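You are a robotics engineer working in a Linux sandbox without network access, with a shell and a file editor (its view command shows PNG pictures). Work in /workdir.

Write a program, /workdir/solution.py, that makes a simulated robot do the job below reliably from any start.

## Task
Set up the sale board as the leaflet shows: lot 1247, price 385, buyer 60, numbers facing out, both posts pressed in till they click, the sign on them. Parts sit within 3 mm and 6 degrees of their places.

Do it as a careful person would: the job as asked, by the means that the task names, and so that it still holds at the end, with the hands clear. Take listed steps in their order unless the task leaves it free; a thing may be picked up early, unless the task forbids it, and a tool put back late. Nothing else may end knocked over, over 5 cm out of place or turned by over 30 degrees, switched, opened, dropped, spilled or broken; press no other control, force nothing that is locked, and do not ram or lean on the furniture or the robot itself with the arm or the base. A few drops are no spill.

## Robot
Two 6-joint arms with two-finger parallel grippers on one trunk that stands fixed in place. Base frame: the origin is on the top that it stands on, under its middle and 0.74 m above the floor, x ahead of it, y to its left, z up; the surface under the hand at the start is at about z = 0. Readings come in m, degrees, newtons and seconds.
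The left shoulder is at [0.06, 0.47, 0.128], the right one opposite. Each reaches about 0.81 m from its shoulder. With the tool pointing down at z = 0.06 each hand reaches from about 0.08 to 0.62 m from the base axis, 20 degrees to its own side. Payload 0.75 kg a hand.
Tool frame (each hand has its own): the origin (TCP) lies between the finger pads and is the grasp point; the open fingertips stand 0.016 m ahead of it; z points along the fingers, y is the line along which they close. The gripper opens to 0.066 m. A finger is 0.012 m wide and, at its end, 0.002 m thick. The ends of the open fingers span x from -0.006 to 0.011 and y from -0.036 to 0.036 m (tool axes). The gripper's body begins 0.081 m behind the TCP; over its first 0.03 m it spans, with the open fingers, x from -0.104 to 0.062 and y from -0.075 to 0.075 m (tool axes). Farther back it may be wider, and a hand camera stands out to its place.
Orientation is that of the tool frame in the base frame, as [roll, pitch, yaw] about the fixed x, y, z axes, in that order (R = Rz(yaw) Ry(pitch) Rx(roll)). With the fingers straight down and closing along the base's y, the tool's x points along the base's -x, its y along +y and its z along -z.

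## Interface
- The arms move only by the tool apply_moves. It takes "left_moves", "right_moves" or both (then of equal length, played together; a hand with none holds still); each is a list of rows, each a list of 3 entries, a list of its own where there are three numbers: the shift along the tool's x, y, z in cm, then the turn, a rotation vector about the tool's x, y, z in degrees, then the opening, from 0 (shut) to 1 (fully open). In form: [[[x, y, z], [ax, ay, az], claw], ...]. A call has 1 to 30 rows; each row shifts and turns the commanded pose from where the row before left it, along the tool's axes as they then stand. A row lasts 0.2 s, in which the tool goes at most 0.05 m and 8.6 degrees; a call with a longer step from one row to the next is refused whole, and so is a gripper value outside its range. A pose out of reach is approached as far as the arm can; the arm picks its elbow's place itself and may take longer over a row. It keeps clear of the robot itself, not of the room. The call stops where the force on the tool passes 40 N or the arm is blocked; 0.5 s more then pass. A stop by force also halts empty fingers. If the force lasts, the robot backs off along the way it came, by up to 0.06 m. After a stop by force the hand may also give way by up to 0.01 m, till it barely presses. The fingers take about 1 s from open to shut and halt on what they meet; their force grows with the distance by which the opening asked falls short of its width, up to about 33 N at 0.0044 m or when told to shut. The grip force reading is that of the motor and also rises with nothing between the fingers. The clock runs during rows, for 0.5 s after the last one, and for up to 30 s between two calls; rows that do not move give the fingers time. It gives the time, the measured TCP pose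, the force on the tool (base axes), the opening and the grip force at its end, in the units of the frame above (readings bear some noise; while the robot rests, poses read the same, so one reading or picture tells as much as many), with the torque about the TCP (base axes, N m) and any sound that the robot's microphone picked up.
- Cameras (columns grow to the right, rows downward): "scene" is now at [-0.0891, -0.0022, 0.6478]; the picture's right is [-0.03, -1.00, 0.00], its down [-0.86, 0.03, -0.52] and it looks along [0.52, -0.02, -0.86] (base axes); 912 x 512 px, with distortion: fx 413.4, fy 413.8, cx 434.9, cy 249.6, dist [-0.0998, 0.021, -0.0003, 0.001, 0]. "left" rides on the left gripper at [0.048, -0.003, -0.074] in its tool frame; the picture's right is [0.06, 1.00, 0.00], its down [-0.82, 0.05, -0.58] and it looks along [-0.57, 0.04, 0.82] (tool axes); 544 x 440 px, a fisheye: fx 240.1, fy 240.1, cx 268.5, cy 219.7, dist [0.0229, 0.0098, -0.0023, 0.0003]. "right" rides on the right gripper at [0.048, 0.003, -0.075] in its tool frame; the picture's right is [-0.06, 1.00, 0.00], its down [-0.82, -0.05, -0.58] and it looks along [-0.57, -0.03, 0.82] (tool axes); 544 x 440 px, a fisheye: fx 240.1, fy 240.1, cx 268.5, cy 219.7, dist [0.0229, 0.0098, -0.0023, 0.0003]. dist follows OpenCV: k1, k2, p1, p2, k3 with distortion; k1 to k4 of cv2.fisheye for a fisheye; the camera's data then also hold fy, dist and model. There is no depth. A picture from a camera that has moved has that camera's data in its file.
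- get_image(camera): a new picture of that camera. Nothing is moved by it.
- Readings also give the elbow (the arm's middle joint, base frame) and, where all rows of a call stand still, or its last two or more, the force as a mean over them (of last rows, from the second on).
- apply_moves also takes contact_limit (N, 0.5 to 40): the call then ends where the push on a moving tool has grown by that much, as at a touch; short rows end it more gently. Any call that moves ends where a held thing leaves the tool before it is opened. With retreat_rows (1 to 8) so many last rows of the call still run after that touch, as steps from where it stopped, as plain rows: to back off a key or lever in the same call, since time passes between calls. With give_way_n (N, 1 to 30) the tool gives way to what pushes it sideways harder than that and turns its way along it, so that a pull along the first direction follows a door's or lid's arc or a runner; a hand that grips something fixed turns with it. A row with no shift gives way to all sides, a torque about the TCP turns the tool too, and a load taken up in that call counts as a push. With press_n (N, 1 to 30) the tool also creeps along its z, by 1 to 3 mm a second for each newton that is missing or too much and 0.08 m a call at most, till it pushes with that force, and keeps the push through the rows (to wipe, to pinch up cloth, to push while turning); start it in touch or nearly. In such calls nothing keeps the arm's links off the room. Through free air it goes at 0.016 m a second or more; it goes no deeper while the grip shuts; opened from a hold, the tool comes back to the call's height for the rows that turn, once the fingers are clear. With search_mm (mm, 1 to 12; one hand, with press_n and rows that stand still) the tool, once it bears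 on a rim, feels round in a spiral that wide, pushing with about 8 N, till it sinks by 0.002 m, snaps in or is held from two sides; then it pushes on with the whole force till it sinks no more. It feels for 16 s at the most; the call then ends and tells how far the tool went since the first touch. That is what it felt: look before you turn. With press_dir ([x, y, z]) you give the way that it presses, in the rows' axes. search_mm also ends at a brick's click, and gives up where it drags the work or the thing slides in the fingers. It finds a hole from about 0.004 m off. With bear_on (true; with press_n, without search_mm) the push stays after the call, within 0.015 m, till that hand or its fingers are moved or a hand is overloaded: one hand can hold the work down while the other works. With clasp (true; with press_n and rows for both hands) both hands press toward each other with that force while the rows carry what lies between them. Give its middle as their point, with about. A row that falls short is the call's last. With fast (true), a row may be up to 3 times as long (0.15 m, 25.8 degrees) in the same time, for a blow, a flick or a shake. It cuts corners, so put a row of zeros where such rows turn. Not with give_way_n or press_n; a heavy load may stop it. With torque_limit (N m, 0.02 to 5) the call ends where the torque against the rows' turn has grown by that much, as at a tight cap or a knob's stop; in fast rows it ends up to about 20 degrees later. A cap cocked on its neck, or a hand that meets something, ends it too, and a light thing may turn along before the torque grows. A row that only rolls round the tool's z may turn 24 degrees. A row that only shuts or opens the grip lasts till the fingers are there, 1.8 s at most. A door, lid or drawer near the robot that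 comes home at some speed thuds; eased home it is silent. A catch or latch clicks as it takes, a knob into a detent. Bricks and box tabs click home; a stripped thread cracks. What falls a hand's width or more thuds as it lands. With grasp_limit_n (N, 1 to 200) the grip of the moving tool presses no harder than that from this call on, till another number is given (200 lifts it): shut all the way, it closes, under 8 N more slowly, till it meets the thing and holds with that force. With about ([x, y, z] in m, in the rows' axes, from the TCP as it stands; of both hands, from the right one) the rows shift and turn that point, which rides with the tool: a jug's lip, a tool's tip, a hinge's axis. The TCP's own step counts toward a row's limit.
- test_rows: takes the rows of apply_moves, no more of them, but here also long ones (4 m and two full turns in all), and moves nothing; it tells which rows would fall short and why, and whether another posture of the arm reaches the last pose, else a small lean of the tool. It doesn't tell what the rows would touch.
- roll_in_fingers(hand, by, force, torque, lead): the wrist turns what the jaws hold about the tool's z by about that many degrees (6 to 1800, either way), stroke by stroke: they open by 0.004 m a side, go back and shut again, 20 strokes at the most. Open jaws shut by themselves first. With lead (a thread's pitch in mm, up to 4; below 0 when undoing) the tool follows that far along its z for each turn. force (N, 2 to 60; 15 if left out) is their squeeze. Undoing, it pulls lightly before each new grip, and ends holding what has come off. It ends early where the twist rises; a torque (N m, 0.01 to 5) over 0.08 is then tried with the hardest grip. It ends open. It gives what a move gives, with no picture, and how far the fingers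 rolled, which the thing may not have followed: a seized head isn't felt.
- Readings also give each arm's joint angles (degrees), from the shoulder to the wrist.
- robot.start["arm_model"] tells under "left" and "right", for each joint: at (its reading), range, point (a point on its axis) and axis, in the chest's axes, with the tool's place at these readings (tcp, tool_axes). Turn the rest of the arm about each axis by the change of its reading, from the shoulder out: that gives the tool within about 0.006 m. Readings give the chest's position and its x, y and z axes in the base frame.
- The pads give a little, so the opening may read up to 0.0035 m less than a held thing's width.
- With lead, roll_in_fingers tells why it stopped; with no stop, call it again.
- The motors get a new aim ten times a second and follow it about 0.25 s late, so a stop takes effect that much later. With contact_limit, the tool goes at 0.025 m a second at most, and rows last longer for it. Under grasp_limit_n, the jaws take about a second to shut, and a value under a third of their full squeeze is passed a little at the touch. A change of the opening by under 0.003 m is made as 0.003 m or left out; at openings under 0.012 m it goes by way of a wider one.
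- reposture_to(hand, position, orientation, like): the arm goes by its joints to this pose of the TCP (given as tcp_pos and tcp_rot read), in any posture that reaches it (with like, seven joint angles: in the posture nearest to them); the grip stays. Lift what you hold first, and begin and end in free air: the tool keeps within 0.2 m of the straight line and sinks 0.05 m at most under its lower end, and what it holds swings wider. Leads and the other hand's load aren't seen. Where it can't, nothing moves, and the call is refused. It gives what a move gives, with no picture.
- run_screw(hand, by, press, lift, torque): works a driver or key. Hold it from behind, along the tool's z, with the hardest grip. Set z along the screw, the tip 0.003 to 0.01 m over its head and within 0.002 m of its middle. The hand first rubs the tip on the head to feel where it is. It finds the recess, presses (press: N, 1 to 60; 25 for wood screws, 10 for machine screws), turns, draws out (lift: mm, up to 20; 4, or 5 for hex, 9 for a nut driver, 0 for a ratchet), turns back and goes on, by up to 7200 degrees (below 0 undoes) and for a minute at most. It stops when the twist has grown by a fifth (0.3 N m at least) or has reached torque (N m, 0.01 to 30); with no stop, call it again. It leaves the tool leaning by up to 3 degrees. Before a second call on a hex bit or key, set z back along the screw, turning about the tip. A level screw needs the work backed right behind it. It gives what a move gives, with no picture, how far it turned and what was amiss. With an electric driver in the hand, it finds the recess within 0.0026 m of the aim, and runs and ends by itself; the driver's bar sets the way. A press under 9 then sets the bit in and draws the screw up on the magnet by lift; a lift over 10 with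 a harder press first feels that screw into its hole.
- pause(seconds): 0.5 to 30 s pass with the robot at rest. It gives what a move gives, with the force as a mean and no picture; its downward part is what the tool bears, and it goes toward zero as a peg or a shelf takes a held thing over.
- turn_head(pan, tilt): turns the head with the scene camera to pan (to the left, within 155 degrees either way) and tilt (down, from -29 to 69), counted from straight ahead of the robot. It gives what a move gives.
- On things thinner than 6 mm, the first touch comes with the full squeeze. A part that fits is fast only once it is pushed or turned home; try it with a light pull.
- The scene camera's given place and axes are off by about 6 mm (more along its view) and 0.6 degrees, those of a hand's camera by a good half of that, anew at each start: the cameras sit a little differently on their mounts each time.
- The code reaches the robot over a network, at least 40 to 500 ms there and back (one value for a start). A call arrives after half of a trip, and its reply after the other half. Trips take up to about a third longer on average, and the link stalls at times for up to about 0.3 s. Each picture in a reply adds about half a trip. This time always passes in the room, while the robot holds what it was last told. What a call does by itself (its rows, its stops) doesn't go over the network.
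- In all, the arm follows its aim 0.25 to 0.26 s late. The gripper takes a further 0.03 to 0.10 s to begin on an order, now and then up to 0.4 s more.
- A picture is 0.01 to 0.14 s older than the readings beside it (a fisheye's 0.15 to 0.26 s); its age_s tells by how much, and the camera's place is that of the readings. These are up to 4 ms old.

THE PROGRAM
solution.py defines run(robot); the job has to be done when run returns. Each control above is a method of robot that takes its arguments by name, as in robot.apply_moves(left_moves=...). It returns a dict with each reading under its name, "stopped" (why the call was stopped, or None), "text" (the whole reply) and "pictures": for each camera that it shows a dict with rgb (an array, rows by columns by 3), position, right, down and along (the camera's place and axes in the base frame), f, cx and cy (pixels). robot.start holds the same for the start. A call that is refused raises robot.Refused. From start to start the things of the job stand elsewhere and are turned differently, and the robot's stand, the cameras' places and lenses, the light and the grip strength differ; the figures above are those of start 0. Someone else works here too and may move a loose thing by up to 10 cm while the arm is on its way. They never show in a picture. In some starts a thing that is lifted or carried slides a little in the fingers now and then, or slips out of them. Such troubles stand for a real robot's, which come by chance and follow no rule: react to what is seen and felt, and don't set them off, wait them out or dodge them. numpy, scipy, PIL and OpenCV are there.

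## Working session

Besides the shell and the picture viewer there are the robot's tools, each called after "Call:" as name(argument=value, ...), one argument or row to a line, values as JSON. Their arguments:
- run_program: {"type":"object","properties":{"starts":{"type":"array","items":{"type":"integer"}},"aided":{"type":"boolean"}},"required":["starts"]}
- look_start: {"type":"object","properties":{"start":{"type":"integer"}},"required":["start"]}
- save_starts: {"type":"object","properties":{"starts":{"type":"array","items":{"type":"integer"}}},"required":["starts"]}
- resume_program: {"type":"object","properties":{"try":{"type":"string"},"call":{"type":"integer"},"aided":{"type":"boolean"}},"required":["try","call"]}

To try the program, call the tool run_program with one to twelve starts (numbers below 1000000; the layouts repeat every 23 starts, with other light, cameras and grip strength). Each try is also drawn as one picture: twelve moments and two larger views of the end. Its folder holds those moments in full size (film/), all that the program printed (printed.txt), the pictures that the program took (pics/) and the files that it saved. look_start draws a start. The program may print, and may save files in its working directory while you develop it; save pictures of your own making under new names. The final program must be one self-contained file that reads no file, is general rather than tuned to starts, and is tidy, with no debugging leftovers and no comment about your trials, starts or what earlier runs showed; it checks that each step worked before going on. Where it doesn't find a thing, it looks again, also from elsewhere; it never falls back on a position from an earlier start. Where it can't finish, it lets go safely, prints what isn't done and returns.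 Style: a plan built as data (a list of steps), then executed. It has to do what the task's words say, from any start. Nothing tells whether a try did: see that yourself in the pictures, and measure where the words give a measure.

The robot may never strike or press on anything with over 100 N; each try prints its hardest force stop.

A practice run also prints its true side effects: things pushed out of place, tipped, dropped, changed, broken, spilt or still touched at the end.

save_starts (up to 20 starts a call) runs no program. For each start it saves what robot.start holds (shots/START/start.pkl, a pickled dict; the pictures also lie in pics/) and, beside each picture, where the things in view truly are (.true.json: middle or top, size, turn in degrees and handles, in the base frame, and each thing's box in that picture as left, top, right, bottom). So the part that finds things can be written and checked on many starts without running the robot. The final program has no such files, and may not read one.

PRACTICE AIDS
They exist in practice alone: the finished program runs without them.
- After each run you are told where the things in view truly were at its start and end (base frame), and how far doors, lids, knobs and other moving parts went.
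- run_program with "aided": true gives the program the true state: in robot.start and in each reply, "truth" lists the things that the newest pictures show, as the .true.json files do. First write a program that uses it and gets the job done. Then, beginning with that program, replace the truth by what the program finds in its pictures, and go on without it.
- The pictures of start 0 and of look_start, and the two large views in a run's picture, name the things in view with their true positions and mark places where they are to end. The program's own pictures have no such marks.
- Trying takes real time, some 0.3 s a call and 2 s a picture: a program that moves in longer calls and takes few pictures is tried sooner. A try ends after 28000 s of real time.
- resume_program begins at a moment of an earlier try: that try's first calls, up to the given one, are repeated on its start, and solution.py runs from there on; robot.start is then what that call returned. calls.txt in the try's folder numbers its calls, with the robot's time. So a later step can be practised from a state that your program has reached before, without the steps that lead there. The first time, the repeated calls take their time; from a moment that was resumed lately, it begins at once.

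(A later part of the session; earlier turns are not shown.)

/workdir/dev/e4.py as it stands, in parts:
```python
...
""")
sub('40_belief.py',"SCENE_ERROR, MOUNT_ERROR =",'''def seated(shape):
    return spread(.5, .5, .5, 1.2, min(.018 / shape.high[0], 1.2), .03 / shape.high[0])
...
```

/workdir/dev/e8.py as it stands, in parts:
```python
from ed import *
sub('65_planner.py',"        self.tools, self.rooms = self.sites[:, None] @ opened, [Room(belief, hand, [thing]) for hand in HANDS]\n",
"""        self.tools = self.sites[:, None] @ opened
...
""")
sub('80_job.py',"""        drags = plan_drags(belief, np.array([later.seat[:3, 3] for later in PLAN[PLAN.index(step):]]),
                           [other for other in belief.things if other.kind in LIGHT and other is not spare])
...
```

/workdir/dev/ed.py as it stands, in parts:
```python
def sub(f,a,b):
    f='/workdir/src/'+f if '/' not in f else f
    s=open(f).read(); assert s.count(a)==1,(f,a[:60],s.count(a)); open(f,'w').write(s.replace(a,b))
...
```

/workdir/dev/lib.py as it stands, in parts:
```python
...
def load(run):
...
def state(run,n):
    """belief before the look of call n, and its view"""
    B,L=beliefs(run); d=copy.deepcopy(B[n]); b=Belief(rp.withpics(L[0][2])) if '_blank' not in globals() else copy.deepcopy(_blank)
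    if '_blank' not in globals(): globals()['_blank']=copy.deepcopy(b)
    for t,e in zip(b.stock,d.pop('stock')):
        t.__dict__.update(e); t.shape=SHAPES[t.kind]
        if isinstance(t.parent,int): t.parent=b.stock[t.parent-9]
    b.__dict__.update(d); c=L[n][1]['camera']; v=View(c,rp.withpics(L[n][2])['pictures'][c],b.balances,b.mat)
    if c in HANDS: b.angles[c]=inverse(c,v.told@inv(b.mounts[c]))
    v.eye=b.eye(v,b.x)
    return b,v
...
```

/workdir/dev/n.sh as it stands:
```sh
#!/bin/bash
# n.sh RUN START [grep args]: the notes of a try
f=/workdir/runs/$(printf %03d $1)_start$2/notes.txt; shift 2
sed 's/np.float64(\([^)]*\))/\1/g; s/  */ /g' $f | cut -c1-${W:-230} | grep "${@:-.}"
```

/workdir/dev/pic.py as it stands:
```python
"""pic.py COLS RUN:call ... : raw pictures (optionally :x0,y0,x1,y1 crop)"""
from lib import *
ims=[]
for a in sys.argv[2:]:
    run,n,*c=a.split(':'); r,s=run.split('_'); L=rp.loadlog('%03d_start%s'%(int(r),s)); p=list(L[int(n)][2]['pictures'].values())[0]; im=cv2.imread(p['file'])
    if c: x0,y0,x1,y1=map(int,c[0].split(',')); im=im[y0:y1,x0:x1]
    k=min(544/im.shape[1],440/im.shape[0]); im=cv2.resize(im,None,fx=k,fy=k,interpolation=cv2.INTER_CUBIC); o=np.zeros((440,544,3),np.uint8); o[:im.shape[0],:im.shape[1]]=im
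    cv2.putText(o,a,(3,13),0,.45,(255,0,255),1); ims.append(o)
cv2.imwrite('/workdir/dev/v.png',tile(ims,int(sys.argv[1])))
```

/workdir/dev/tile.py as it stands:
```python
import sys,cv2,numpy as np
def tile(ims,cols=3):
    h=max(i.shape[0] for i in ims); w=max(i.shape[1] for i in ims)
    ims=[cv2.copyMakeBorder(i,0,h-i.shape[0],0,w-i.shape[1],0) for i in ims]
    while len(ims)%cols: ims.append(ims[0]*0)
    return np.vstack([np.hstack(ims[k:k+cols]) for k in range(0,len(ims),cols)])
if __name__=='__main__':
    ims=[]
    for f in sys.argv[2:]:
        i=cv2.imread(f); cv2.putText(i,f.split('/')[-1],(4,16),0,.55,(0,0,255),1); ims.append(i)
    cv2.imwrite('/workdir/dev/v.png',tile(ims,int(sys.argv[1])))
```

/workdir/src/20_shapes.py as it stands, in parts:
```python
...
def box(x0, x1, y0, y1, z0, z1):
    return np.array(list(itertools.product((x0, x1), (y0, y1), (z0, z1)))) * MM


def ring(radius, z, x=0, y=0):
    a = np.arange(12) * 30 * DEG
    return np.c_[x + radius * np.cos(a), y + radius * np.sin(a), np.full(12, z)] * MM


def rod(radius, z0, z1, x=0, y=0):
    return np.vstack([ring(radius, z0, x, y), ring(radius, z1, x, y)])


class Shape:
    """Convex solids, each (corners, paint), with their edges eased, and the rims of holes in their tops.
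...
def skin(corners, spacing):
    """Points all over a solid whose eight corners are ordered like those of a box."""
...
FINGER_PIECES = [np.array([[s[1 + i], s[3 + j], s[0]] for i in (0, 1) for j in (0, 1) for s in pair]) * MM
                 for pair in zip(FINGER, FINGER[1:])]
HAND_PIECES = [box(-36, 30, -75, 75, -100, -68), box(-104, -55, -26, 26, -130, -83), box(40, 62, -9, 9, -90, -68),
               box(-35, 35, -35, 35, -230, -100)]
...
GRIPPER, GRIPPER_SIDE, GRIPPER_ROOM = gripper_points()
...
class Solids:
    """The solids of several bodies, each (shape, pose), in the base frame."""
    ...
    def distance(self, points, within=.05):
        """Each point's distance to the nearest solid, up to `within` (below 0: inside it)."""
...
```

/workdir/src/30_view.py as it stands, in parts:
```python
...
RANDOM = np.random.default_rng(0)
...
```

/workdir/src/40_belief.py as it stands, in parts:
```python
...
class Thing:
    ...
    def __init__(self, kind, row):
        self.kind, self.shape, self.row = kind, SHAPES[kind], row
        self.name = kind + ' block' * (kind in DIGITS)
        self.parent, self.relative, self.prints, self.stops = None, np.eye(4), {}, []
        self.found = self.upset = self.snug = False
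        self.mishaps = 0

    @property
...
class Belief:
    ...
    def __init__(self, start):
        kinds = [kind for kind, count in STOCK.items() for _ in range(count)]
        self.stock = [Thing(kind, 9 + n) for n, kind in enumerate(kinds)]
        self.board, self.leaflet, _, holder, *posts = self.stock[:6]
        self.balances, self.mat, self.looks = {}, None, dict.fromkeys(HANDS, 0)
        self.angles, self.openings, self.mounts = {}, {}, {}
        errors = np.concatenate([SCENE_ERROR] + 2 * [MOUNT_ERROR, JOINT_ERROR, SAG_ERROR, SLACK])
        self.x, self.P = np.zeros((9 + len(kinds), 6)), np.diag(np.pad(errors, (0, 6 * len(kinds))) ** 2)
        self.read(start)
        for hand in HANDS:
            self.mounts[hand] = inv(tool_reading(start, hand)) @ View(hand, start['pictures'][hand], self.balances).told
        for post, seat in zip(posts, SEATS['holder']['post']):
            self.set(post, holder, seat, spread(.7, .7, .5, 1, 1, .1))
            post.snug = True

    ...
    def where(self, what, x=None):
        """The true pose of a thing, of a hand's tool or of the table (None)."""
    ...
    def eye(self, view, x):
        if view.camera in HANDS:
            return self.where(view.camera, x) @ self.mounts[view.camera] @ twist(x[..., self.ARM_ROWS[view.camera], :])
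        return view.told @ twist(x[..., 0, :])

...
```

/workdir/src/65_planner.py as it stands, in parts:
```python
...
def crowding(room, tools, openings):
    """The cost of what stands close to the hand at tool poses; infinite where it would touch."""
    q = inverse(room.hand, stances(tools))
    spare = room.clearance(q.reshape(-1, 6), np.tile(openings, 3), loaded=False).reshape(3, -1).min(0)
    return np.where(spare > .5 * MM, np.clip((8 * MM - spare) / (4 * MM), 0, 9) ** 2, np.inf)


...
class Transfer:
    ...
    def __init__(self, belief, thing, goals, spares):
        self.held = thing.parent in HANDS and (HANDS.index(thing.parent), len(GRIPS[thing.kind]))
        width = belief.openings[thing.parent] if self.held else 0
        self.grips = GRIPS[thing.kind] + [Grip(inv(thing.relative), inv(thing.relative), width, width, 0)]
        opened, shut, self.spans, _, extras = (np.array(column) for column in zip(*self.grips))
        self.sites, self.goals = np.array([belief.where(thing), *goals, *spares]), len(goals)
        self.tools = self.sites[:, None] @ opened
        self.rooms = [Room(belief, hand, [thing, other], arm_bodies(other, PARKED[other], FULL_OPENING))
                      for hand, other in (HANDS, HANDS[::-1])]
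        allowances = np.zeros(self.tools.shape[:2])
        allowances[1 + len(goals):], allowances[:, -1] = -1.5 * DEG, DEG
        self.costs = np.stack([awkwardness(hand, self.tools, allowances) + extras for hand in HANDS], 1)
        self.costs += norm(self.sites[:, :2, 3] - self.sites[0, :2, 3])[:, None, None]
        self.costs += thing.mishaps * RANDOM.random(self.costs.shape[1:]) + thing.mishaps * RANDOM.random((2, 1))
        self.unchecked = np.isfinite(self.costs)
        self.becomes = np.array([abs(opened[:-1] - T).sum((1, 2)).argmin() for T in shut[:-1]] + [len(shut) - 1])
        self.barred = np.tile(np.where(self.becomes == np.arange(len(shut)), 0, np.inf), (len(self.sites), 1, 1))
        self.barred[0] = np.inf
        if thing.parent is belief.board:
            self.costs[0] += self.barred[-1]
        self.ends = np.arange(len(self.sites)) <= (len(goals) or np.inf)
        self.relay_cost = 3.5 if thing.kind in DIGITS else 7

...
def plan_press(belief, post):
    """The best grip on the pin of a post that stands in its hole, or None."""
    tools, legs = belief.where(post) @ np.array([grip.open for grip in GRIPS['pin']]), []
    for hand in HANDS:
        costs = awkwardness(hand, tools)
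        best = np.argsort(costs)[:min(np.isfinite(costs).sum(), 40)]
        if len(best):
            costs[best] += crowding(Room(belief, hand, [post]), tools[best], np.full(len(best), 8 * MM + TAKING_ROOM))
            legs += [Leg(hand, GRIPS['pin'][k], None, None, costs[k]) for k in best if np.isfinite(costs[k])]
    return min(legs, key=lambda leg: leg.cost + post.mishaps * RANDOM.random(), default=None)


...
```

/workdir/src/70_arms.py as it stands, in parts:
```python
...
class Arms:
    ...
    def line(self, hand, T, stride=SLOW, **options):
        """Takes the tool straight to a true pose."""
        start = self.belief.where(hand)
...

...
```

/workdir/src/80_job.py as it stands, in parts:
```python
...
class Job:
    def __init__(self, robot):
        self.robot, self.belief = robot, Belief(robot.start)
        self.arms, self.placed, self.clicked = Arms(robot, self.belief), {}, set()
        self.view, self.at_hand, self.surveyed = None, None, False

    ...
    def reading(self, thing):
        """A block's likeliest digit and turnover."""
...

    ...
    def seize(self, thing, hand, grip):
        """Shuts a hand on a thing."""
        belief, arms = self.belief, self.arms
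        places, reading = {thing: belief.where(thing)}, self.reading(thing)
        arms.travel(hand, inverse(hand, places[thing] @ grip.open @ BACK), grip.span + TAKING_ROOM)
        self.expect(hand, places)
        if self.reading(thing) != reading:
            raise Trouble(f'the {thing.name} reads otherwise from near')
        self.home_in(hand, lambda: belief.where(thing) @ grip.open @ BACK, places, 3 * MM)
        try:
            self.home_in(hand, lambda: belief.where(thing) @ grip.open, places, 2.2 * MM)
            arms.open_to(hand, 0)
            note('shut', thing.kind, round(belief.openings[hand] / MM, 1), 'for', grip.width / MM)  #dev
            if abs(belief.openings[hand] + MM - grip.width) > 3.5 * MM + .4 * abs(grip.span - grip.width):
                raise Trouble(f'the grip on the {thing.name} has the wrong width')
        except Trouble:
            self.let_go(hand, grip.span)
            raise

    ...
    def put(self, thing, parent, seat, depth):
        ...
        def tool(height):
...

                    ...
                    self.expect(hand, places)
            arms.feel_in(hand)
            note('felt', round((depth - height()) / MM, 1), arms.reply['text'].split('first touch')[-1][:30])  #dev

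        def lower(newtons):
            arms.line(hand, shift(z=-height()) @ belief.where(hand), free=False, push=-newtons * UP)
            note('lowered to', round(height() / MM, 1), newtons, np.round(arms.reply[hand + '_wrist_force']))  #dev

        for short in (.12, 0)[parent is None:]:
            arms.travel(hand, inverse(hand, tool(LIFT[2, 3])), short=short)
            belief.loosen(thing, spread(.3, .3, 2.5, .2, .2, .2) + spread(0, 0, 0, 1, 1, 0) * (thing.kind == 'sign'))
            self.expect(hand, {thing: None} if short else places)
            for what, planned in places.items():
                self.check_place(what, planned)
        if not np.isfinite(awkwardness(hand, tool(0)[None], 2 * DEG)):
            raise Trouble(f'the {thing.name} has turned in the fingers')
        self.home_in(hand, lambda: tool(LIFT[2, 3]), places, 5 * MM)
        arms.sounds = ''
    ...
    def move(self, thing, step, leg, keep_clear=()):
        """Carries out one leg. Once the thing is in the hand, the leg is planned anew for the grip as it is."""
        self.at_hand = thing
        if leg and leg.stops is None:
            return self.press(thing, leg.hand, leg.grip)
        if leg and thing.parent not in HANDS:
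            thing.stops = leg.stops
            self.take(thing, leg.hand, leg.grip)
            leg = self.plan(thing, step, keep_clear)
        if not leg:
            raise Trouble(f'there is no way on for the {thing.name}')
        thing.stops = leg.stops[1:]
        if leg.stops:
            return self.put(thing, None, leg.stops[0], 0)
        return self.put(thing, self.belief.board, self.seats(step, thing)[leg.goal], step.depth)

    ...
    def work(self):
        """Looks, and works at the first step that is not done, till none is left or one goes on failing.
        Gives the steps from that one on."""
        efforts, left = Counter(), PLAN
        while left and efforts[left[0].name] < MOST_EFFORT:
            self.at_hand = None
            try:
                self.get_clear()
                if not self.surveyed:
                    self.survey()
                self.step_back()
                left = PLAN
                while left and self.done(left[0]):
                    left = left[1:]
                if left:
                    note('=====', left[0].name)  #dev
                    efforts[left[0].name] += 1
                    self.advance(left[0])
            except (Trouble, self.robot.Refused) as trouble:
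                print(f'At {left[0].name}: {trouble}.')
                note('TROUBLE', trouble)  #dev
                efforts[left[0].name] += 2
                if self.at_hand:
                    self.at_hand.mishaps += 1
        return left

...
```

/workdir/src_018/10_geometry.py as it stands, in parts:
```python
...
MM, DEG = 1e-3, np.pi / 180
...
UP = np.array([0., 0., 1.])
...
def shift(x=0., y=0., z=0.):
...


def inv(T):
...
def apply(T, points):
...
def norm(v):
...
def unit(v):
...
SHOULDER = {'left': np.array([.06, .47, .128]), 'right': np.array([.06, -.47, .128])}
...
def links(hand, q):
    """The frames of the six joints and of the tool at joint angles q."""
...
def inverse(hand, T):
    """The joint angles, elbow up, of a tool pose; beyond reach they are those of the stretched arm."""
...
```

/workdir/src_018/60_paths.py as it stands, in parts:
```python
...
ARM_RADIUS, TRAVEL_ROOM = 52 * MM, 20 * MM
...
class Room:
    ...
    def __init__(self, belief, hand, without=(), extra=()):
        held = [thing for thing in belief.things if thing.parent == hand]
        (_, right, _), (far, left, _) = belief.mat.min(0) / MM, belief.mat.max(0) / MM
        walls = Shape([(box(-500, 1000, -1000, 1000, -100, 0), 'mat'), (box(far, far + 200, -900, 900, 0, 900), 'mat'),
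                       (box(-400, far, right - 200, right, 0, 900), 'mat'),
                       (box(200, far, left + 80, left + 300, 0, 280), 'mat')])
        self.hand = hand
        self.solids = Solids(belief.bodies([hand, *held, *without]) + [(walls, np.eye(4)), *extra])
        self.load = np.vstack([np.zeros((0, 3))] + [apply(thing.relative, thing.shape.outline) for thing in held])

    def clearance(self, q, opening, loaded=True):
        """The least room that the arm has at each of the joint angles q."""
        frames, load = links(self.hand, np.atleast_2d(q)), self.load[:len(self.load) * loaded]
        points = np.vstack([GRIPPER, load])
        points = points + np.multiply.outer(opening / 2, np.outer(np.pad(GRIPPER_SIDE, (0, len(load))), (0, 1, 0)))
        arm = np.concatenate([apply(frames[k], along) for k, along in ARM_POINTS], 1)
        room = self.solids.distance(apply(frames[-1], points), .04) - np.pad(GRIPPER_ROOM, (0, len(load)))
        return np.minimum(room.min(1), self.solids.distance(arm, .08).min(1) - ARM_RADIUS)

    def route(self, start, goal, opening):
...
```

View /workdir/dev/v.png

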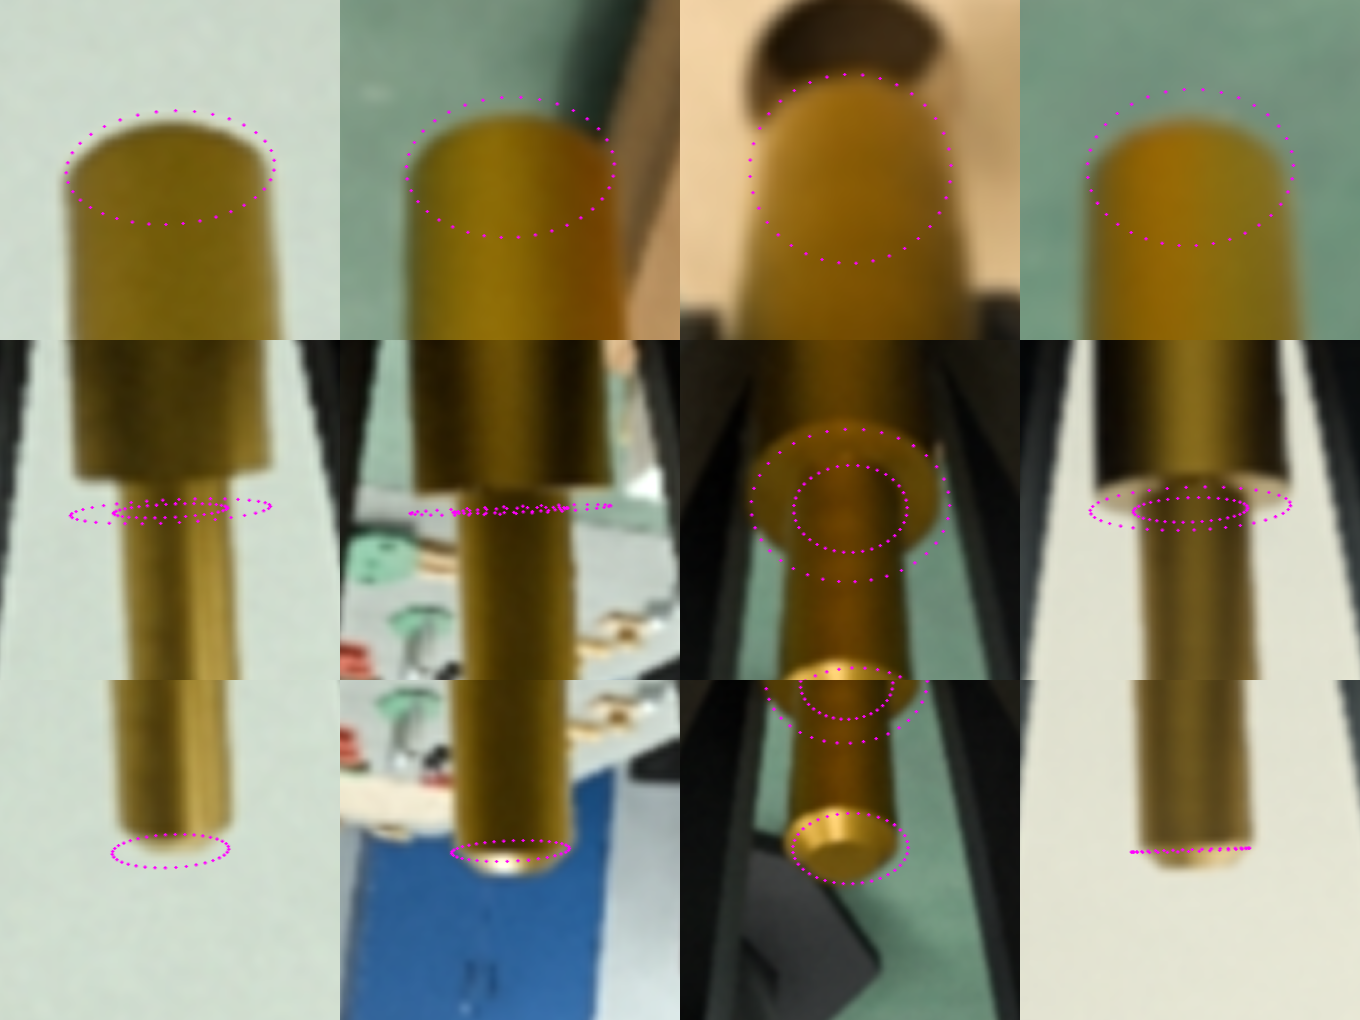

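```bash
cd /workdir/dev && cat > t_body3.py <<'E'
from lib import *
import re
O=pickle.load(open('/workdir/runs/020_start14/body.pkl','rb'))
S=[]
for h,w,r in O:
    t=r['text']; m=re.search(r'fall short: row ([\d, ]+) \(row (\d+): ([^;]*)',t)
    bad=[int(x) for x in m.group(1).split(',')] if m else []
    if m and 'body' not in m.group(3): continue
    for k in range(4): S.append((h,w[k],(k+5) in bad))
pickle.dump(S,open('/tmp/bodyS.pkl','wb'))
print(len(S),sum(s[2] for s in S))
im=np.full((640,900,3),255,np.uint8)
for col,back in enumerate((0,.05,.1)):
    for h,T,bad in S:
        p=T[:3,3]-back*T[:3,2]; near=norm(T[:2,3])<.24
        if near: x,y=p[:2]
        else: x,y=(p-SHOULDER[h])[:2]*(1,1 if h=='left' else -1)
        cv2.circle(im,(int(col*300+norm([x,y])*1000),int(near*320+315-p[2]*1000)),2,(0,0,255) if bad else (0,160,0),-1)
for c in range(3):
    for k in (0,100,200): cv2.line(im,(c*300+k,0),(c*300+k,640),(150,150,150)); [cv2.line(im,(0,o+315-k),(900,o+315-k),(150,150,150)) for o in (0,320)]
cv2.imwrite('v.png',im)
E
OMP_NUM_THREADS=1 python t_body3.py
```

```text
2128 374
```

View /workdir/dev/v.png

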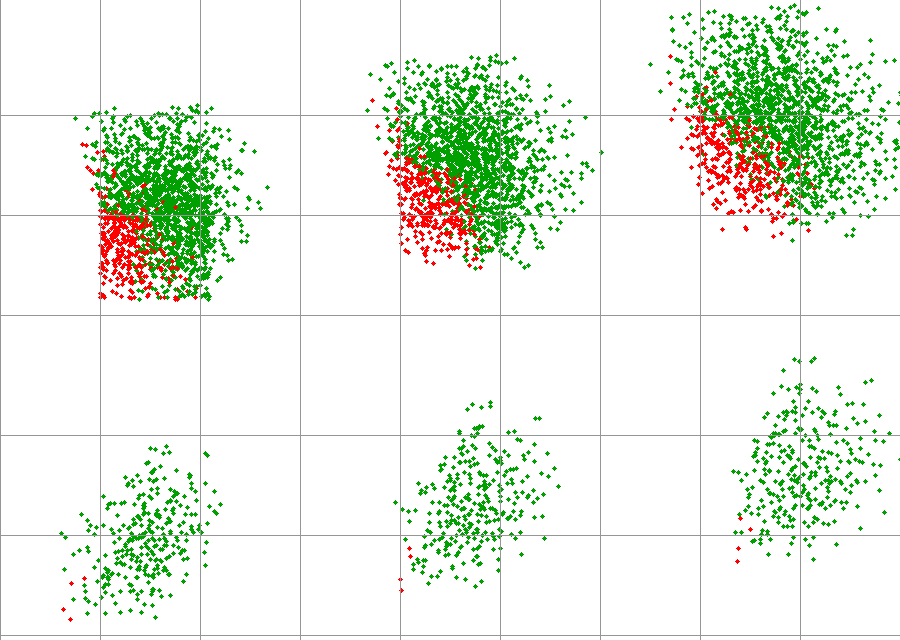

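```bash
cd /workdir/dev && cat > t_body4.py <<'E'
from lib import *
from scipy.optimize import differential_evolution as de
S=pickle.load(open('/tmp/bodyS.pkl','rb')); S=[s for s in S if norm(s[1][:2,3])>.24]
T=np.array([shift(*-SHOULDER[h][:2])@T for h,T,_ in S]); bad=np.array([s[2] for s in S]); left=np.array([s[0]=='left' for s in S])
G=np.vstack([*[c*(1,s,1)+(0,s*.033,0) for s in (-1,1) for c in FINGER_PIECES],*HAND_PIECES])
P=apply(T,GRIPPER[::3]+np.outer(GRIPPER_SIDE[::3],(0,.033,0)))
def boxd(P,p): 
    d=np.stack([np.maximum(p[0]-P[...,0],P[...,0]-p[1]),abs(P[...,1])-p[2],P[...,2]-p[3]],-1); return norm(np.maximum(d,0))+np.minimum(d.max(-1),0)
def loss(d): return np.mean(1/(1+np.exp(np.clip(np.where(bad,-d,d)/.002,-30,30))))
def rep(name,f,bounds):
    r=de(lambda p:loss(f(p)),bounds,seed=1,maxiter=40,popsize=8,tol=1e-3); d=f(r.x); print(name,r.x/MM,'wrong',((d<0)!=bad).sum(),'of',len(bad),'worst missed',np.sort(d[bad])[-4:]/MM,'worst false',np.sort(d[~bad])[:4]/MM,flush=True)
def capsule(p):
    A=apply(T,np.outer(np.linspace(p[4],-.2,12),(0,0,1))); return boxd(A,p).min(1)-p[5]
rep('capsule',capsule,[(-.2,0),(0,.15),(0,.15),(0,.15),(-.08,.02),(0,.1)])
def hull(p):
    A=apply(T,skin(box(p[5]/MM,p[6]/MM,-p[7]/MM,p[7]/MM,-130,p[8]/MM),.03)); return boxd(A,p).min(1)-p[4]
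rep('box',hull,[(-.2,0),(0,.15),(0,.15),(0,.15),(0,.06),(-.11,-.01),(.01,.07),(.01,.08),(-.06,.03)])
rep('points',lambda p:boxd(P,p).min(1)-p[4],[(-.2,0),(0,.15),(0,.15),(0,.15),(0,.06)])
E
OMP_NUM_THREADS=1 timeout 550 python t_body4.py
```

```text
capsule [-127.56   67.01   53.88   68.47  -59.67  100.  ] wrong 134 of 1824 worst missed [33.57 35.26 49.24 54.39] worst false [-33.5  -23.06 -21.92 -19.21]
box [-22.71  63.19  53.6   73.98  60.   -14.23  10.    41.22 -33.35] wrong 118 of 1824 worst missed [36.05 42.86 50.31 58.96] worst false [-27.66 -18.03 -17.71 -17.32]
points [-128.61   63.28   51.38   50.35   45.16] wrong 105 of 1824 worst missed [54.57 55.7  60.61 61.21] worst false [-12.17 -10.9   -9.99  -9.8 ]
```

```bash
cd /workdir/dev && sed -i '/^rep(/d' t_body4.py && cat >> t_body4.py <<'E'
d=boxd(P,np.array([-.1286,.0633,.0514,.0504])).min(1)-.045
for i in np.argsort(-d*bad)[:14]: print(S[i][0],round(d[i]/MM),T[i,:3,3],T[i,:3,2],T[i,:3,0],np.round(inverse(S[i][0],S[i][1])/DEG))
E
OMP_NUM_THREADS=1 timeout 550 python t_body4.py
```

```text
right 61 [0.   0.09 0.17] [-0.68 -0.06 -0.73] [-0.73 -0.06  0.68] [ 36. -33. 142.  22. 109.  31.]
left 61 [0.05 0.07 0.17] [-0.18  0.45 -0.87] [-0.32  0.81  0.48] [-16. -55. 146.  24. 107.  56.]
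left 56 [ 0.1  -0.01  0.16] [-0.11 -0.8  -0.59] [-0.08 -0.58  0.81] [ 52. -24. 143. -25. 109. -28.]
right 55 [0.02 0.1  0.16] [-0.67  0.38 -0.64] [ 0.55 -0.32 -0.77] [  10.  -35.  148.   31.  107. -142.]
right 41 [-0.    0.11  0.14] [-0.67  0.38 -0.64] [ 0.55 -0.32 -0.77] [  16.  -37.  153.   34.  102. -139.]
right 39 [-0.02  0.08  0.15] [-0.68 -0.06 -0.73] [-0.73 -0.06  0.68] [ 40. -36. 148.  24. 104.  33.]
left 38 [ 0.1  -0.03  0.16] [ 0.04 -0.83 -0.56] [ 0.02 -0.56  0.83] [ 56. -29. 149. -31. 107. -33.]
left 38 [-0.04  0.14  0.13] [-0.55  0.35 -0.76] [ 0.64 -0.41 -0.65] [  44.  -51.  157.   40.   86. -110.]
left 37 [0.04 0.08 0.14] [-0.18  0.45 -0.87] [-0.32  0.81  0.48] [ -7. -57. 151.  25. 100.  62.]
left 33 [ 0.09 -0.03  0.14] [-0.11 -0.8  -0.59] [-0.08 -0.58  0.81] [ 48. -26. 149. -28. 104. -29.]
left 33 [0.09 0.04 0.16] [-0.06  0.82 -0.57] [-0.05  0.57  0.82] [-48. -30. 150.  31. 107.  33.]
right 31 [0.14 0.02 0.09] [ 0.35 -0.02 -0.94] [ 0.94 -0.05  0.35] [  17.  -59.  159.   -8.   61. -157.]
left 29 [ 0.09 -0.03  0.14] [-0.07 -0.77 -0.64] [ 0.06  0.64 -0.77] [ 51. -30. 150. -27. 104. 150.]
right 28 [-0.02  0.12  0.12] [-0.67  0.38 -0.64] [ 0.55 -0.32 -0.77] [  23.  -38.  158.   38.   95. -136.]
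```

```bash
cd /workdir/dev && sed -i '/^d=boxd/,$d' t_body4.py && cat >> t_body4.py <<'E'
Q=np.array([inverse(h,T0) for h,T0,_ in S]); F=np.array([inv(links(h,q)[1])@T0 for (h,T0,_),q in zip(S,Q)])
def pts(T,o): return apply(T,GRIPPER[::2]+np.outer(GRIPPER_SIDE[::2],(0,o/2,0)))
def segd(PU,z0): return norm(PU-np.clip(PU,(0,0,z0),(0,0,.3))).min(1)
for o in (.066,.03,0):
    P=pts(T,o); PU=pts(F,o)
    rep('o=%g'%o,lambda p:np.minimum(boxd(P,p).min(1)-p[4],segd(PU,p[6])-p[5]),[(-.2,0),(0,.15),(0,.15),(0,.15),(0,.06),(.02,.12),(-.1,.05)])
E
OMP_NUM_THREADS=1 timeout 580 python t_body4.py
```

```text
o=0.066 [-182.41   73.     57.96   55.19   34.94   55.85   31.17] wrong 91 of 1824 worst missed [10.54 10.61 10.83 23.32] worst false [-14.42 -13.36 -11.86 -11.57]
o=0.03 [-82.53  99.45  83.15  71.43  14.29  59.89  46.89] wrong 112 of 1824 worst missed [17.94 18.54 21.05 23.84] worst false [-15.43 -14.59 -14.11 -13.92]
o=0 [-139.03  103.7    87.46   72.05   14.45   51.39    2.18] wrong 138 of 1824 worst missed [24.72 25.1  35.09 39.54] worst false [-26.98 -20.25 -12.35 -12.2 ]
```

```bash
cd /workdir/dev && sed -i '/^for o in/,$d' t_body4.py && cat >> t_body4.py <<'E'
P=pts(T,.066); PU=pts(F,.066); U=segd(PU,0.)
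def octa(P,r,z,r1,z1):
    return Solids([(Shape([(np.vstack([rod(r,0,z),ring(r1,z1)]),'robot')]),np.eye(4))]).distance(P,.03).min(1)
def cone(p):
    r=norm(P[...,:2]); n=unit(np.array([p[3]-p[1],p[0]-p[2]])); return np.minimum(np.maximum(np.maximum(r-p[0],P[...,2]-p[3]),(r-p[0])*n[0]+(P[...,2]-p[1])*n[1]).min(1),U-p[4])
rep('cone',cone,[(.09,.16),(0,.08),(.04,.11),(.081,.2),(.03,.09)])
def cone2(p):
    r=norm(P[...,:2]*(1,p[5]/.1)); n=unit(np.array([p[3]-p[1],p[0]-p[2]])); return np.minimum(np.maximum(np.maximum(r-p[0],P[...,2]-p[3]),(r-p[0])*n[0]+(P[...,2]-p[1])*n[1]).min(1),U-p[4])
rep('cone2',cone2,[(.09,.16),(0,.08),(.04,.11),(.081,.2),(.03,.09),(.08,.13)])
def bx(p): return np.minimum(np.stack([P[...,0]-p[0],abs(P[...,1])-p[1],P[...,2]-p[2]]).max(0).min(1),U-p[3])
rep('box',bx,[(.07,.16),(.07,.16),(.03,.15),(.03,.09)])
E
OMP_NUM_THREADS=1 timeout 580 python t_body4.py
```

```text
cone [114.34  80.   109.71  85.64  43.74] wrong 56 of 1824 worst missed [12.94 13.52 14.15 17.57] worst false [-12.89 -12.53  -5.45  -4.5 ]
cone2 [117.46  80.    58.99  94.06  44.46 107.12] wrong 61 of 1824 worst missed [12.21 12.79 13.42 16.84] worst false [-13.62  -8.73  -7.35  -5.38]
box [105.75  82.64  85.08  44.48] wrong 94 of 1824 worst missed [12.78 13.41 16.83 18.66] worst false [-13.63  -8.37  -6.44  -6.3 ]
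```

```bash
cd /workdir/dev && cat > e9.py <<'E'
from ed import *
sub('60_paths.py',"""        walls = Shape([(box(-500, 1000, -1000, 1000, -100, 0), 'mat'), (box(far, far + 200, -900, 900, 0, 900), 'mat'),
                       (box(-400, far, right - 200, right, 0, 900), 'mat'),
                       (box(200, far, left + 80, left + 300, 0, 280), 'mat')])
        self.hand = hand
""","""        bounds = [box(-500, 1000, -1000, 1000, -100, 0), box(far, far + 200, -900, 900, 0, 900),
                  box(-400, far, right - 200, right, 0, 900), box(200, far, left + 80, left + 300, 0, 280),
                  rod(119, 0, 88, 60, 470), rod(119, 0, 88, 60, -470)]
        walls = Shape([(corners, 'robot') for corners in bounds])
        self.hand, self.snags = hand, [tool for who, tool in belief.snags if who == hand]
""")
sub('60_paths.py',"""        return np.minimum(room.min(1), self.solids.distance(arm, .08).min(1) - ARM_RADIUS)
""","""        folded = apply(inv(frames[1]) @ frames[-1], points[..., ::4, :])
        own = norm(folded - np.clip(folded, 0, .3 * UP)).min(1)
        return np.minimum(room.min(1), np.minimum(own, self.solids.distance(arm, .08).min(1)) - ARM_RADIUS)
""")
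sub('65_planner.py','''    """The cost of what stands close to the hand at tool poses; infinite where it would touch."""''','''    """The cost of what stands close to the hand at tool poses, and of mishaps there; infinite where it would touch."""''')
sub('65_planner.py',"""    return np.where(spare > .5 * MM, np.clip((8 * MM - spare) / (4 * MM), 0, 9) ** 2, np.inf)
""","""    mishaps = sum(np.exp(-(((tools - snag) / (.7, .7, .7, .04)) ** 2).sum((1, 2))) for snag in room.snags)
    return np.where(spare > .5 * MM, np.clip((8 * MM - spare) / (4 * MM), 0, 9) ** 2 + 3 * mishaps, np.inf)
""")
sub('65_planner.py',"        self.costs += thing.mishaps * RANDOM.random(self.costs.shape[1:]) + thing.mishaps * RANDOM.random((2, 1))\n","")
sub('65_planner.py',"key=lambda leg: leg.cost + post.mishaps * RANDOM.random(), default","key=lambda leg: leg.cost, default")
sub('40_belief.py',"        self.mishaps = 0\n","")
sub('40_belief.py',"        self.angles, self.openings, self.mounts = {}, {}, {}\n","        self.angles, self.openings, self.mounts, self.snags = {}, {}, {}, []\n")
sub('80_job.py',"self.view, self.at_hand, self.surveyed","self.view, self.aim, self.surveyed")
sub('80_job.py',"        self.at_hand = thing\n","")
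sub('80_job.py',"            self.at_hand = None\n","            self.aim = None\n")
sub('80_job.py',"""                if self.at_hand:
                    self.at_hand.mishaps += 1
""","""                if self.aim:
                    self.belief.snags.append(self.aim)
""")
sub('80_job.py',"""        places, reading = {thing: belief.where(thing)}, self.reading(thing)
""","""        places, reading = {thing: belief.where(thing)}, self.reading(thing)
        self.aim = hand, places[thing] @ grip.open
""")
sub('80_job.py',"""        for short in (.12, 0)[parent is None:]:
""","""        self.aim = hand, tool(0)
        for short in (.12, 0)[parent is None:]:
""")
sub('/workdir/dev/lib.py',"    b.__dict__.update(d);","    b.__dict__.update(d); b.snags=[];")
E
python e9.py; W=190 ./n.sh 19 12 | awk -F'[][ ]' '$2>=405 && $2<=500' | grep -v "plan\|=====" | head -70
```

```text
[405 t=813.0] home 1 [ 0.7 -1.07 0.68] 1.49
[406 t=814.5] lowered to 0.1 1.5 [-2. 0. 11.]
[409 t=818.3] put post [ 1.3 -1.62 -0.03 0.08 0.03 -0.44] (77, 0.98)
[413 t=830.4] home 0 [-0.3 1.41 -0.03] 1.56
[413 t=830.4] home 0 [-22.59 -5.84 -40.77] 26.53
[415 t=832.5] home 1 [-0.53 0.63 -0.09] 0.93
[416 t=834.0] shut post 12.9 for 14.0
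[421 t=847.6] gap 10.1 0.045
[422 t=847.6] home 0 [ 4.07 -0.7 9.32] 5.81
[424 t=849.4] lost board 9
[424 t=849.4] TROUBLE the board does not show where it should
[426 t=855.3] miss scene post 13 0.3 [(22, 0.01, 0.07, 0), (24, 0.03, 0.17, 2)]
[426 t=855.3] miss scene post 13 14.999999999999998 [(22, 0.01, 0.07, 0), (22, 0.94, 0.96, 4)]
[426 t=855.3] found scene board 9 [ 0.36 -0.07 0. ] [0. 0. 1.] 0.95 0.97
[428 t=866.6] home 0 [0.48 0.84 1.24] 1.13
[428 t=866.6] home 0 [ 0.48 0.84 -31.76] 9.59
[430 t=868.9] home 1 [ 0.62 -0.09 -0.12] 0.69
[431 t=870.5] lowered to 0.5 1.5 [-2. 0. 11.]
[434 t=873.7] put post [-0.56 -0.69 -0.02 -0.05 -0.06 -0.49] (70, 1.0)
[438 t=885.8] home 0 [-0.41 0.69 0.11] 0.9
[438 t=885.8] home 0 [ 2.74 -22.69 -40.54] 25.92
[440 t=887.8] home 1 [-0.63 0.19 -0.06] 0.68
[441 t=889.2] shut post 12.9 for 14.0
[446 t=901.0] home 0 [-1.38 0.72 -1.71] 1.71
[446 t=901.0] home 0 [ -1.38 0.72 -10.71] 3.61
[451 t=906.0] home 1 [-0.27 0.46 3.28] 1.21
[456 t=911.3] home 2 [0.78 0.26 2.15] 1.44
[460 t=915.1] lost board 9
[461 t=917.2] TROUBLE the board does not show where it should
[463 t=922.3] found scene board 9 [ 0.36 -0.07 0. ] [0. 0. 1.] 0.95 0.96
[467 t=933.4] home 0 [-0.74 0.12 -0.22] 0.89
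[467 t=933.4] home 0 [-0.74 0.12 -9.22] 2.91
[472 t=938.3] home 1 [ 1.16 -0.87 -0.39] 1.51
[474 t=939.8] home 2 [-0.02 0.41 -0.61] 0.48
[475 t=941.5] entered 0.9 [ 0. -0.6]
[477 t=942.8] home 0 [ 0.65 -0.34 4.71] 1.81
[481 t=946.7] home 1 [-0.16 -0.02 -0.18] 0.29
[482 t=948.6] entered 0.2 [ 0.8 -0.5]
[483 t=953.6] apply_moves {'stopped': 'stopped in row 2 (right hand): it sank and bears again, or is held from two sides; the commanded pose is now the measured one'}
[483 t=953.6] felt 17.3 : [0.0011, 0.0003, -0.0169]
[484 t=954.8] lowered to 7.5 3 [ 3. 5. 11.]
[485 t=956.5] lowered to 7.3 9 [-6. -6. 16.]
[488 t=959.6] put post [-0.44 -0.07 0.61 0.41 0.49 1.03] (59, 0.94)
[493 t=971.8] home 0 [3.25 3.21 1.16] 4.83
[495 t=973.6] home 1 [0.33 0.32 3.06] 1.07
[495 t=973.6] home 0 [ 10.7 -20.68 -37.69] 25.91
[497 t=975.9] home 1 [ 0.49 -0.49 3.43] 1.35
[498 t=977.4] shut post 7.0 for 8.0
[499 t=979.5] pressed 12 [-1.16 0.88 3.04] [-4. 5. 8.]
[500 t=982.2] apply_moves {'heard': 'snap'}
[500 t=982.2] pressed 20 [-0.96 0.87 1.8 ] [-16. 17. 19.]
```

```bash
cd /workdir/dev && W=170 ./n.sh 19 12 -E "lost|found|TROUBLE" | tail -n +14| head -40; cat ov.py | head -30; OMP_NUM_THREADS=1 python ov.py 19_12:424:9 19_12:460:9 19_12:461:9
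```

```text
[5 t=9.5] found scene blue 24 [ 0.1 -0.29 0. ] [0. 0. 1.] 0.96 0.71
[380 t=739.1] lost board 9
[381 t=741.2] TROUBLE the board does not show where it should
[383 t=746.5] found scene board 9 [ 0.36 -0.05 0. ] [0. 0. 1.] 0.95 0.97
[387 t=757.3] lost board 9
[387 t=757.3] TROUBLE the board does not show where it should
[389 t=763.6] found scene board 9 [ 0.36 -0.06 0. ] [0. 0. 1.] 0.95 0.97
[393 t=774.9] lost board 9
[393 t=774.9] TROUBLE the board does not show where it should
[395 t=781.1] found scene board 9 [ 0.36 -0.07 0. ] [0. 0. 1.] 0.95 0.97
[399 t=793.6] lost board 9
[399 t=793.6] TROUBLE the board does not show where it should
[401 t=800.6] found scene board 9 [ 0.36 -0.07 0. ] [0. 0. 1.] 0.95 0.97
[424 t=849.4] lost board 9
[424 t=849.4] TROUBLE the board does not show where it should
[426 t=855.3] found scene board 9 [ 0.36 -0.07 0. ] [0. 0. 1.] 0.95 0.97
[460 t=915.1] lost board 9
[461 t=917.2] TROUBLE the board does not show where it should
[463 t=922.3] found scene board 9 [ 0.36 -0.07 0. ] [0. 0. 1.] 0.95 0.96
"""ov.py RUN:call:row ... : before / after the fit"""
from lib import *
ims=[]
for a in sys.argv[1:]:
    run,n,row=a.split(':'); r,s=run.split('_'); run='%03d_start%s'%(int(r),s); b,v=state(run,int(n)); t=b.stock[int(row)-9]
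    for o in b.things:
        if o.row<t.row and (o is not b.leaflet or v.camera=='scene'): b.follow(v,o)
    fit,H,root=b.fit(v,t.shape,lambda x:b.where(t,x),b.bodies([t]))
    ims+=[crop(v,b,t,label=a)]
    ims+=[crop(v,b,t,fit.pose,label='n%d e%.2f f%.2f u%.0f'%(fit.count,fit.edges,fit.fill,fit.u@fit.u))] if fit else [ims[-1]*0]
cv2.imwrite('/workdir/dev/v.png',tile(ims,4))Traceback (most recent call last):
  File "/workdir/dev/ov.py", line 5, in <module>
    run,n,row=a.split(':'); r,s=run.split('_'); run='%03d_start%s'%(int(r),s); b,v=state(run,int(n)); t=b.stock[int(row)-9]
                                                                                   ~~~~~^^^^^^^^^^^^
  File "/workdir/dev/lib.py", line 53, in state
    B,L=beliefs(run); d=copy.deepcopy(B[n]); b=Belief(rp.withpics(L[0][2])) if '_blank' not in globals() else copy.deepcopy(_blank)
                                      ~^^^
KeyError: 461
```

View /workdir/dev/v.png

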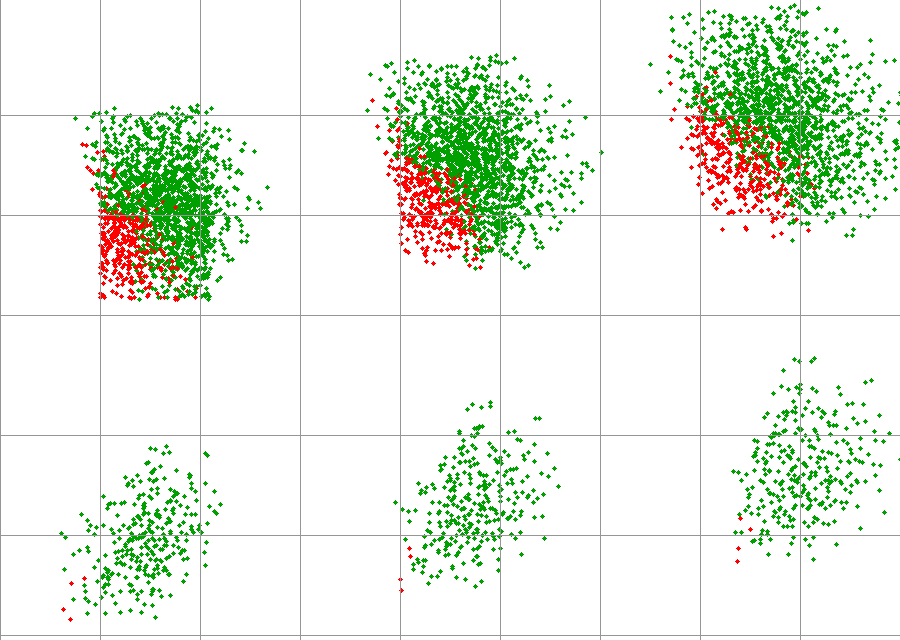

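```bash
cd /workdir/dev && W=170 ./n.sh 19 12 | awk -F'[][ ]' '$2>=362 && $2<=404' | head -60; OMP_NUM_THREADS=1 python pic.py 3 19_12:376 19_12:380 19_12:387 19_12:393 19_12:424 19_12:460
```

```text
[362 t=703.3] apply_moves {'heard': 'snap'}
[362 t=703.3] pressed 12 [-0.3 -0.16 -0.69] [-0. 2. 19.]
[367 t=712.9] ===== the right post
[367 t=712.9] plan 9.3 [(0, 'r', 120, 2.8), (15, 'r', 120, 6.6)]
[367 t=712.9] plan 9.3 [(0, 'r', 120, 2.8), (15, 'r', 120, 6.6)]
[369 t=721.9] home 0 [-0.45 0.35 0.04] 0.63
[369 t=721.9] home 0 [-17.41 -31.31 -30.28] 36.96
[372 t=725.1] home 1 [-0.86 1.52 -0.46] 1.81
[373 t=726.5] shut post 13.0 for 14.0
[374 t=728.1] plan 6.1 [(0, 'r', 208, 2.7), (15, 'r', 208, 6.1)]
[374 t=728.1] plan 6.1 [(0, 'r', 208, 2.7), (15, 'r', 208, 6.1)]
[378 t=737.4] home 0 [0.58 0.61 4.85] 2.08
[378 t=737.4] home 0 [ 0.58 0.61 -4.15] 1.92
[380 t=739.1] lost board 9
[381 t=741.2] TROUBLE the board does not show where it should
[383 t=746.5] found scene board 9 [ 0.36 -0.05 0. ] [0. 0. 1.] 0.95 0.97
[383 t=746.5] ===== the right post
[383 t=746.5] plan 7.3 [(0, 'r', 208, 1.2), (15, 'r', 208, 7.3)]
[383 t=746.5] plan 6.6 [(0, 'r', 208, 0.5), (15, 'r', 208, 6.6)]
[387 t=757.3] lost board 9
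[387 t=757.3] TROUBLE the board does not show where it should
[389 t=763.6] found scene board 9 [ 0.36 -0.06 0. ] [0. 0. 1.] 0.95 0.97
[389 t=763.6] ===== the right post
[389 t=763.6] plan 8.6 [(0, 'r', 208, 2.6), (15, 'r', 208, 8.6)]
[389 t=763.6] plan 8.3 [(0, 'r', 208, 2.4), (15, 'r', 208, 8.3)]
[391 t=771.7] miss right post 13 0.3 [(118, 0.76, 0.95, 2), (114, 0.89, 0.99, 3)]
[393 t=774.9] lost board 9
[393 t=774.9] TROUBLE the board does not show where it should
[395 t=781.1] miss scene post 13 0.3 [(21, 0.57, 0.34, 1), (21, 0.63, 0.34, 1)]
[395 t=781.1] miss scene post 13 14.999999999999998 [(21, 0.57, 0.34, 1), (21, 1.0, 0.51, 1)]
[395 t=781.1] found scene board 9 [ 0.36 -0.07 0. ] [0. 0. 1.] 0.95 0.97
[395 t=781.1] ===== the right post
[395 t=781.1] plan 8.3 [(0, 'r', 208, 2.5), (21, 'r', 208, 8.3)]
[395 t=781.1] plan 10.0 [(0, 'r', 208, 4.2), (21, 'r', 208, 10.0)]
[399 t=793.6] lost board 9
[399 t=793.6] TROUBLE the board does not show where it should
[401 t=800.6] miss scene post 13 0.3 [(21, 0.0, 0.1, 0), (29, 0.01, 0.2, 3)]
[401 t=800.6] miss scene post 13 14.999999999999998 [(21, 0.0, 0.1, 0), (23, 0.94, 0.96, 7)]
[401 t=800.6] found scene board 9 [ 0.36 -0.07 0. ] [0. 0. 1.] 0.95 0.97
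[401 t=800.6] ===== the right post
[401 t=800.6] plan 18.7 [(0, 'r', 208, 3.7), (194, 'r', 208, 3.8), (194, 'r', 86, 2.8), (20, 'r', 86, 5.2)]
[401 t=800.6] plan 16.2 [(0, 'r', 208, 1.7), (462, 'r', 208, 1.8), (462, 'r', 74, 2.5), (21, 'r', 74, 4.9)]
[403 t=811.0] home 0 [ 0.51 -0.65 2.49] 1.18
[403 t=811.0] home 0 [ 0.51 -0.65 -30.51] 9.21
```

View /workdir/dev/v.png

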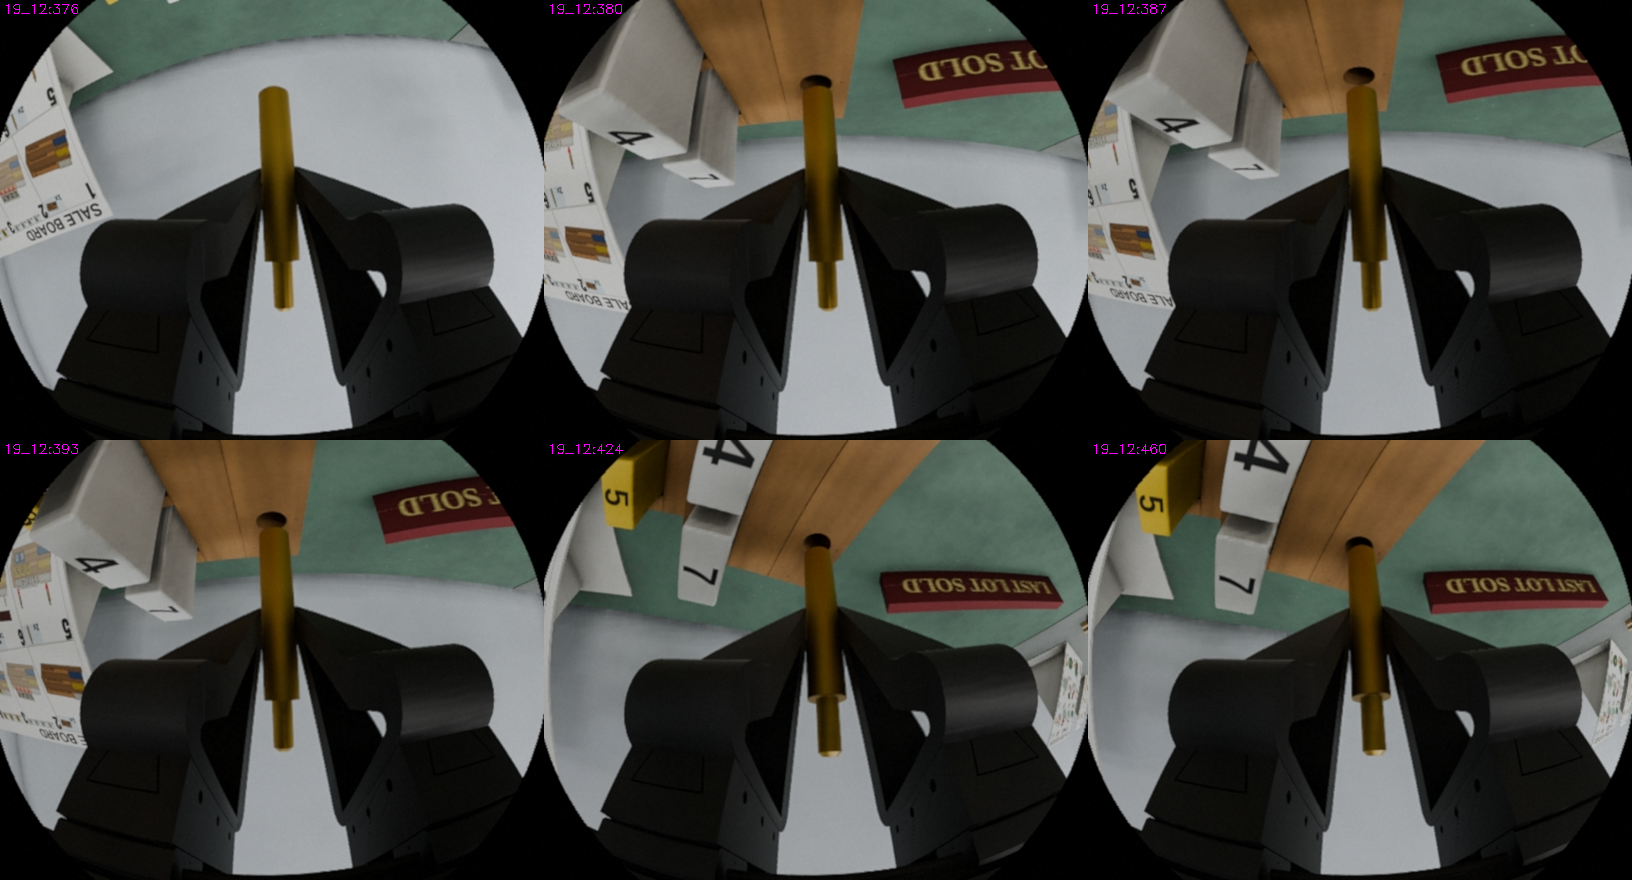

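```bash
cd /workdir/dev && cat > tr.py <<'E'
"""tr.py RUN name from to: truth of a thing over the calls"""
import sys,pickle
r,s=sys.argv[1].split('_'); L=pickle.load(open('/workdir/runs/%03d_start%s/log.pkl'%(int(r),s),'rb')); last=None
for n in range(int(sys.argv[3]),min(int(sys.argv[4]),len(L))):
    rep=L[n][2]
    if isinstance(rep,dict) and 'truth' in rep:
        tr=rep['truth']; tr=tr['things'] if isinstance(tr,dict) else tr
        now=[(t['centre'],t['yaw'],t['foot_top_z']) for t in tr if sys.argv[2] in t['name']]
        if now and now!=last: print(n,L[n][0],now); last=now
E
python tr.py 19_12 "stepped" 300 540
```

```text
300 get_image [([0.356, -0.045, 0.066], 3.0, [0.0, 0.132])]
388 apply_moves [([0.356, -0.056, 0.066], -1.0, [0.0, 0.132])]
394 apply_moves [([0.355, -0.067, 0.066], -4.0, [0.0, 0.132])]
500 apply_moves [([0.355, -0.067, 0.066], -5.0, [0.0, 0.132])]
528 apply_moves [([0.355, -0.067, 0.066], -4.0, [0.0, 0.132])]
```

```bash
cd /workdir/dev && OMP_NUM_THREADS=1 python ov.py 19_12:380:9 19_12:424:9
```

```text
(no output)
```

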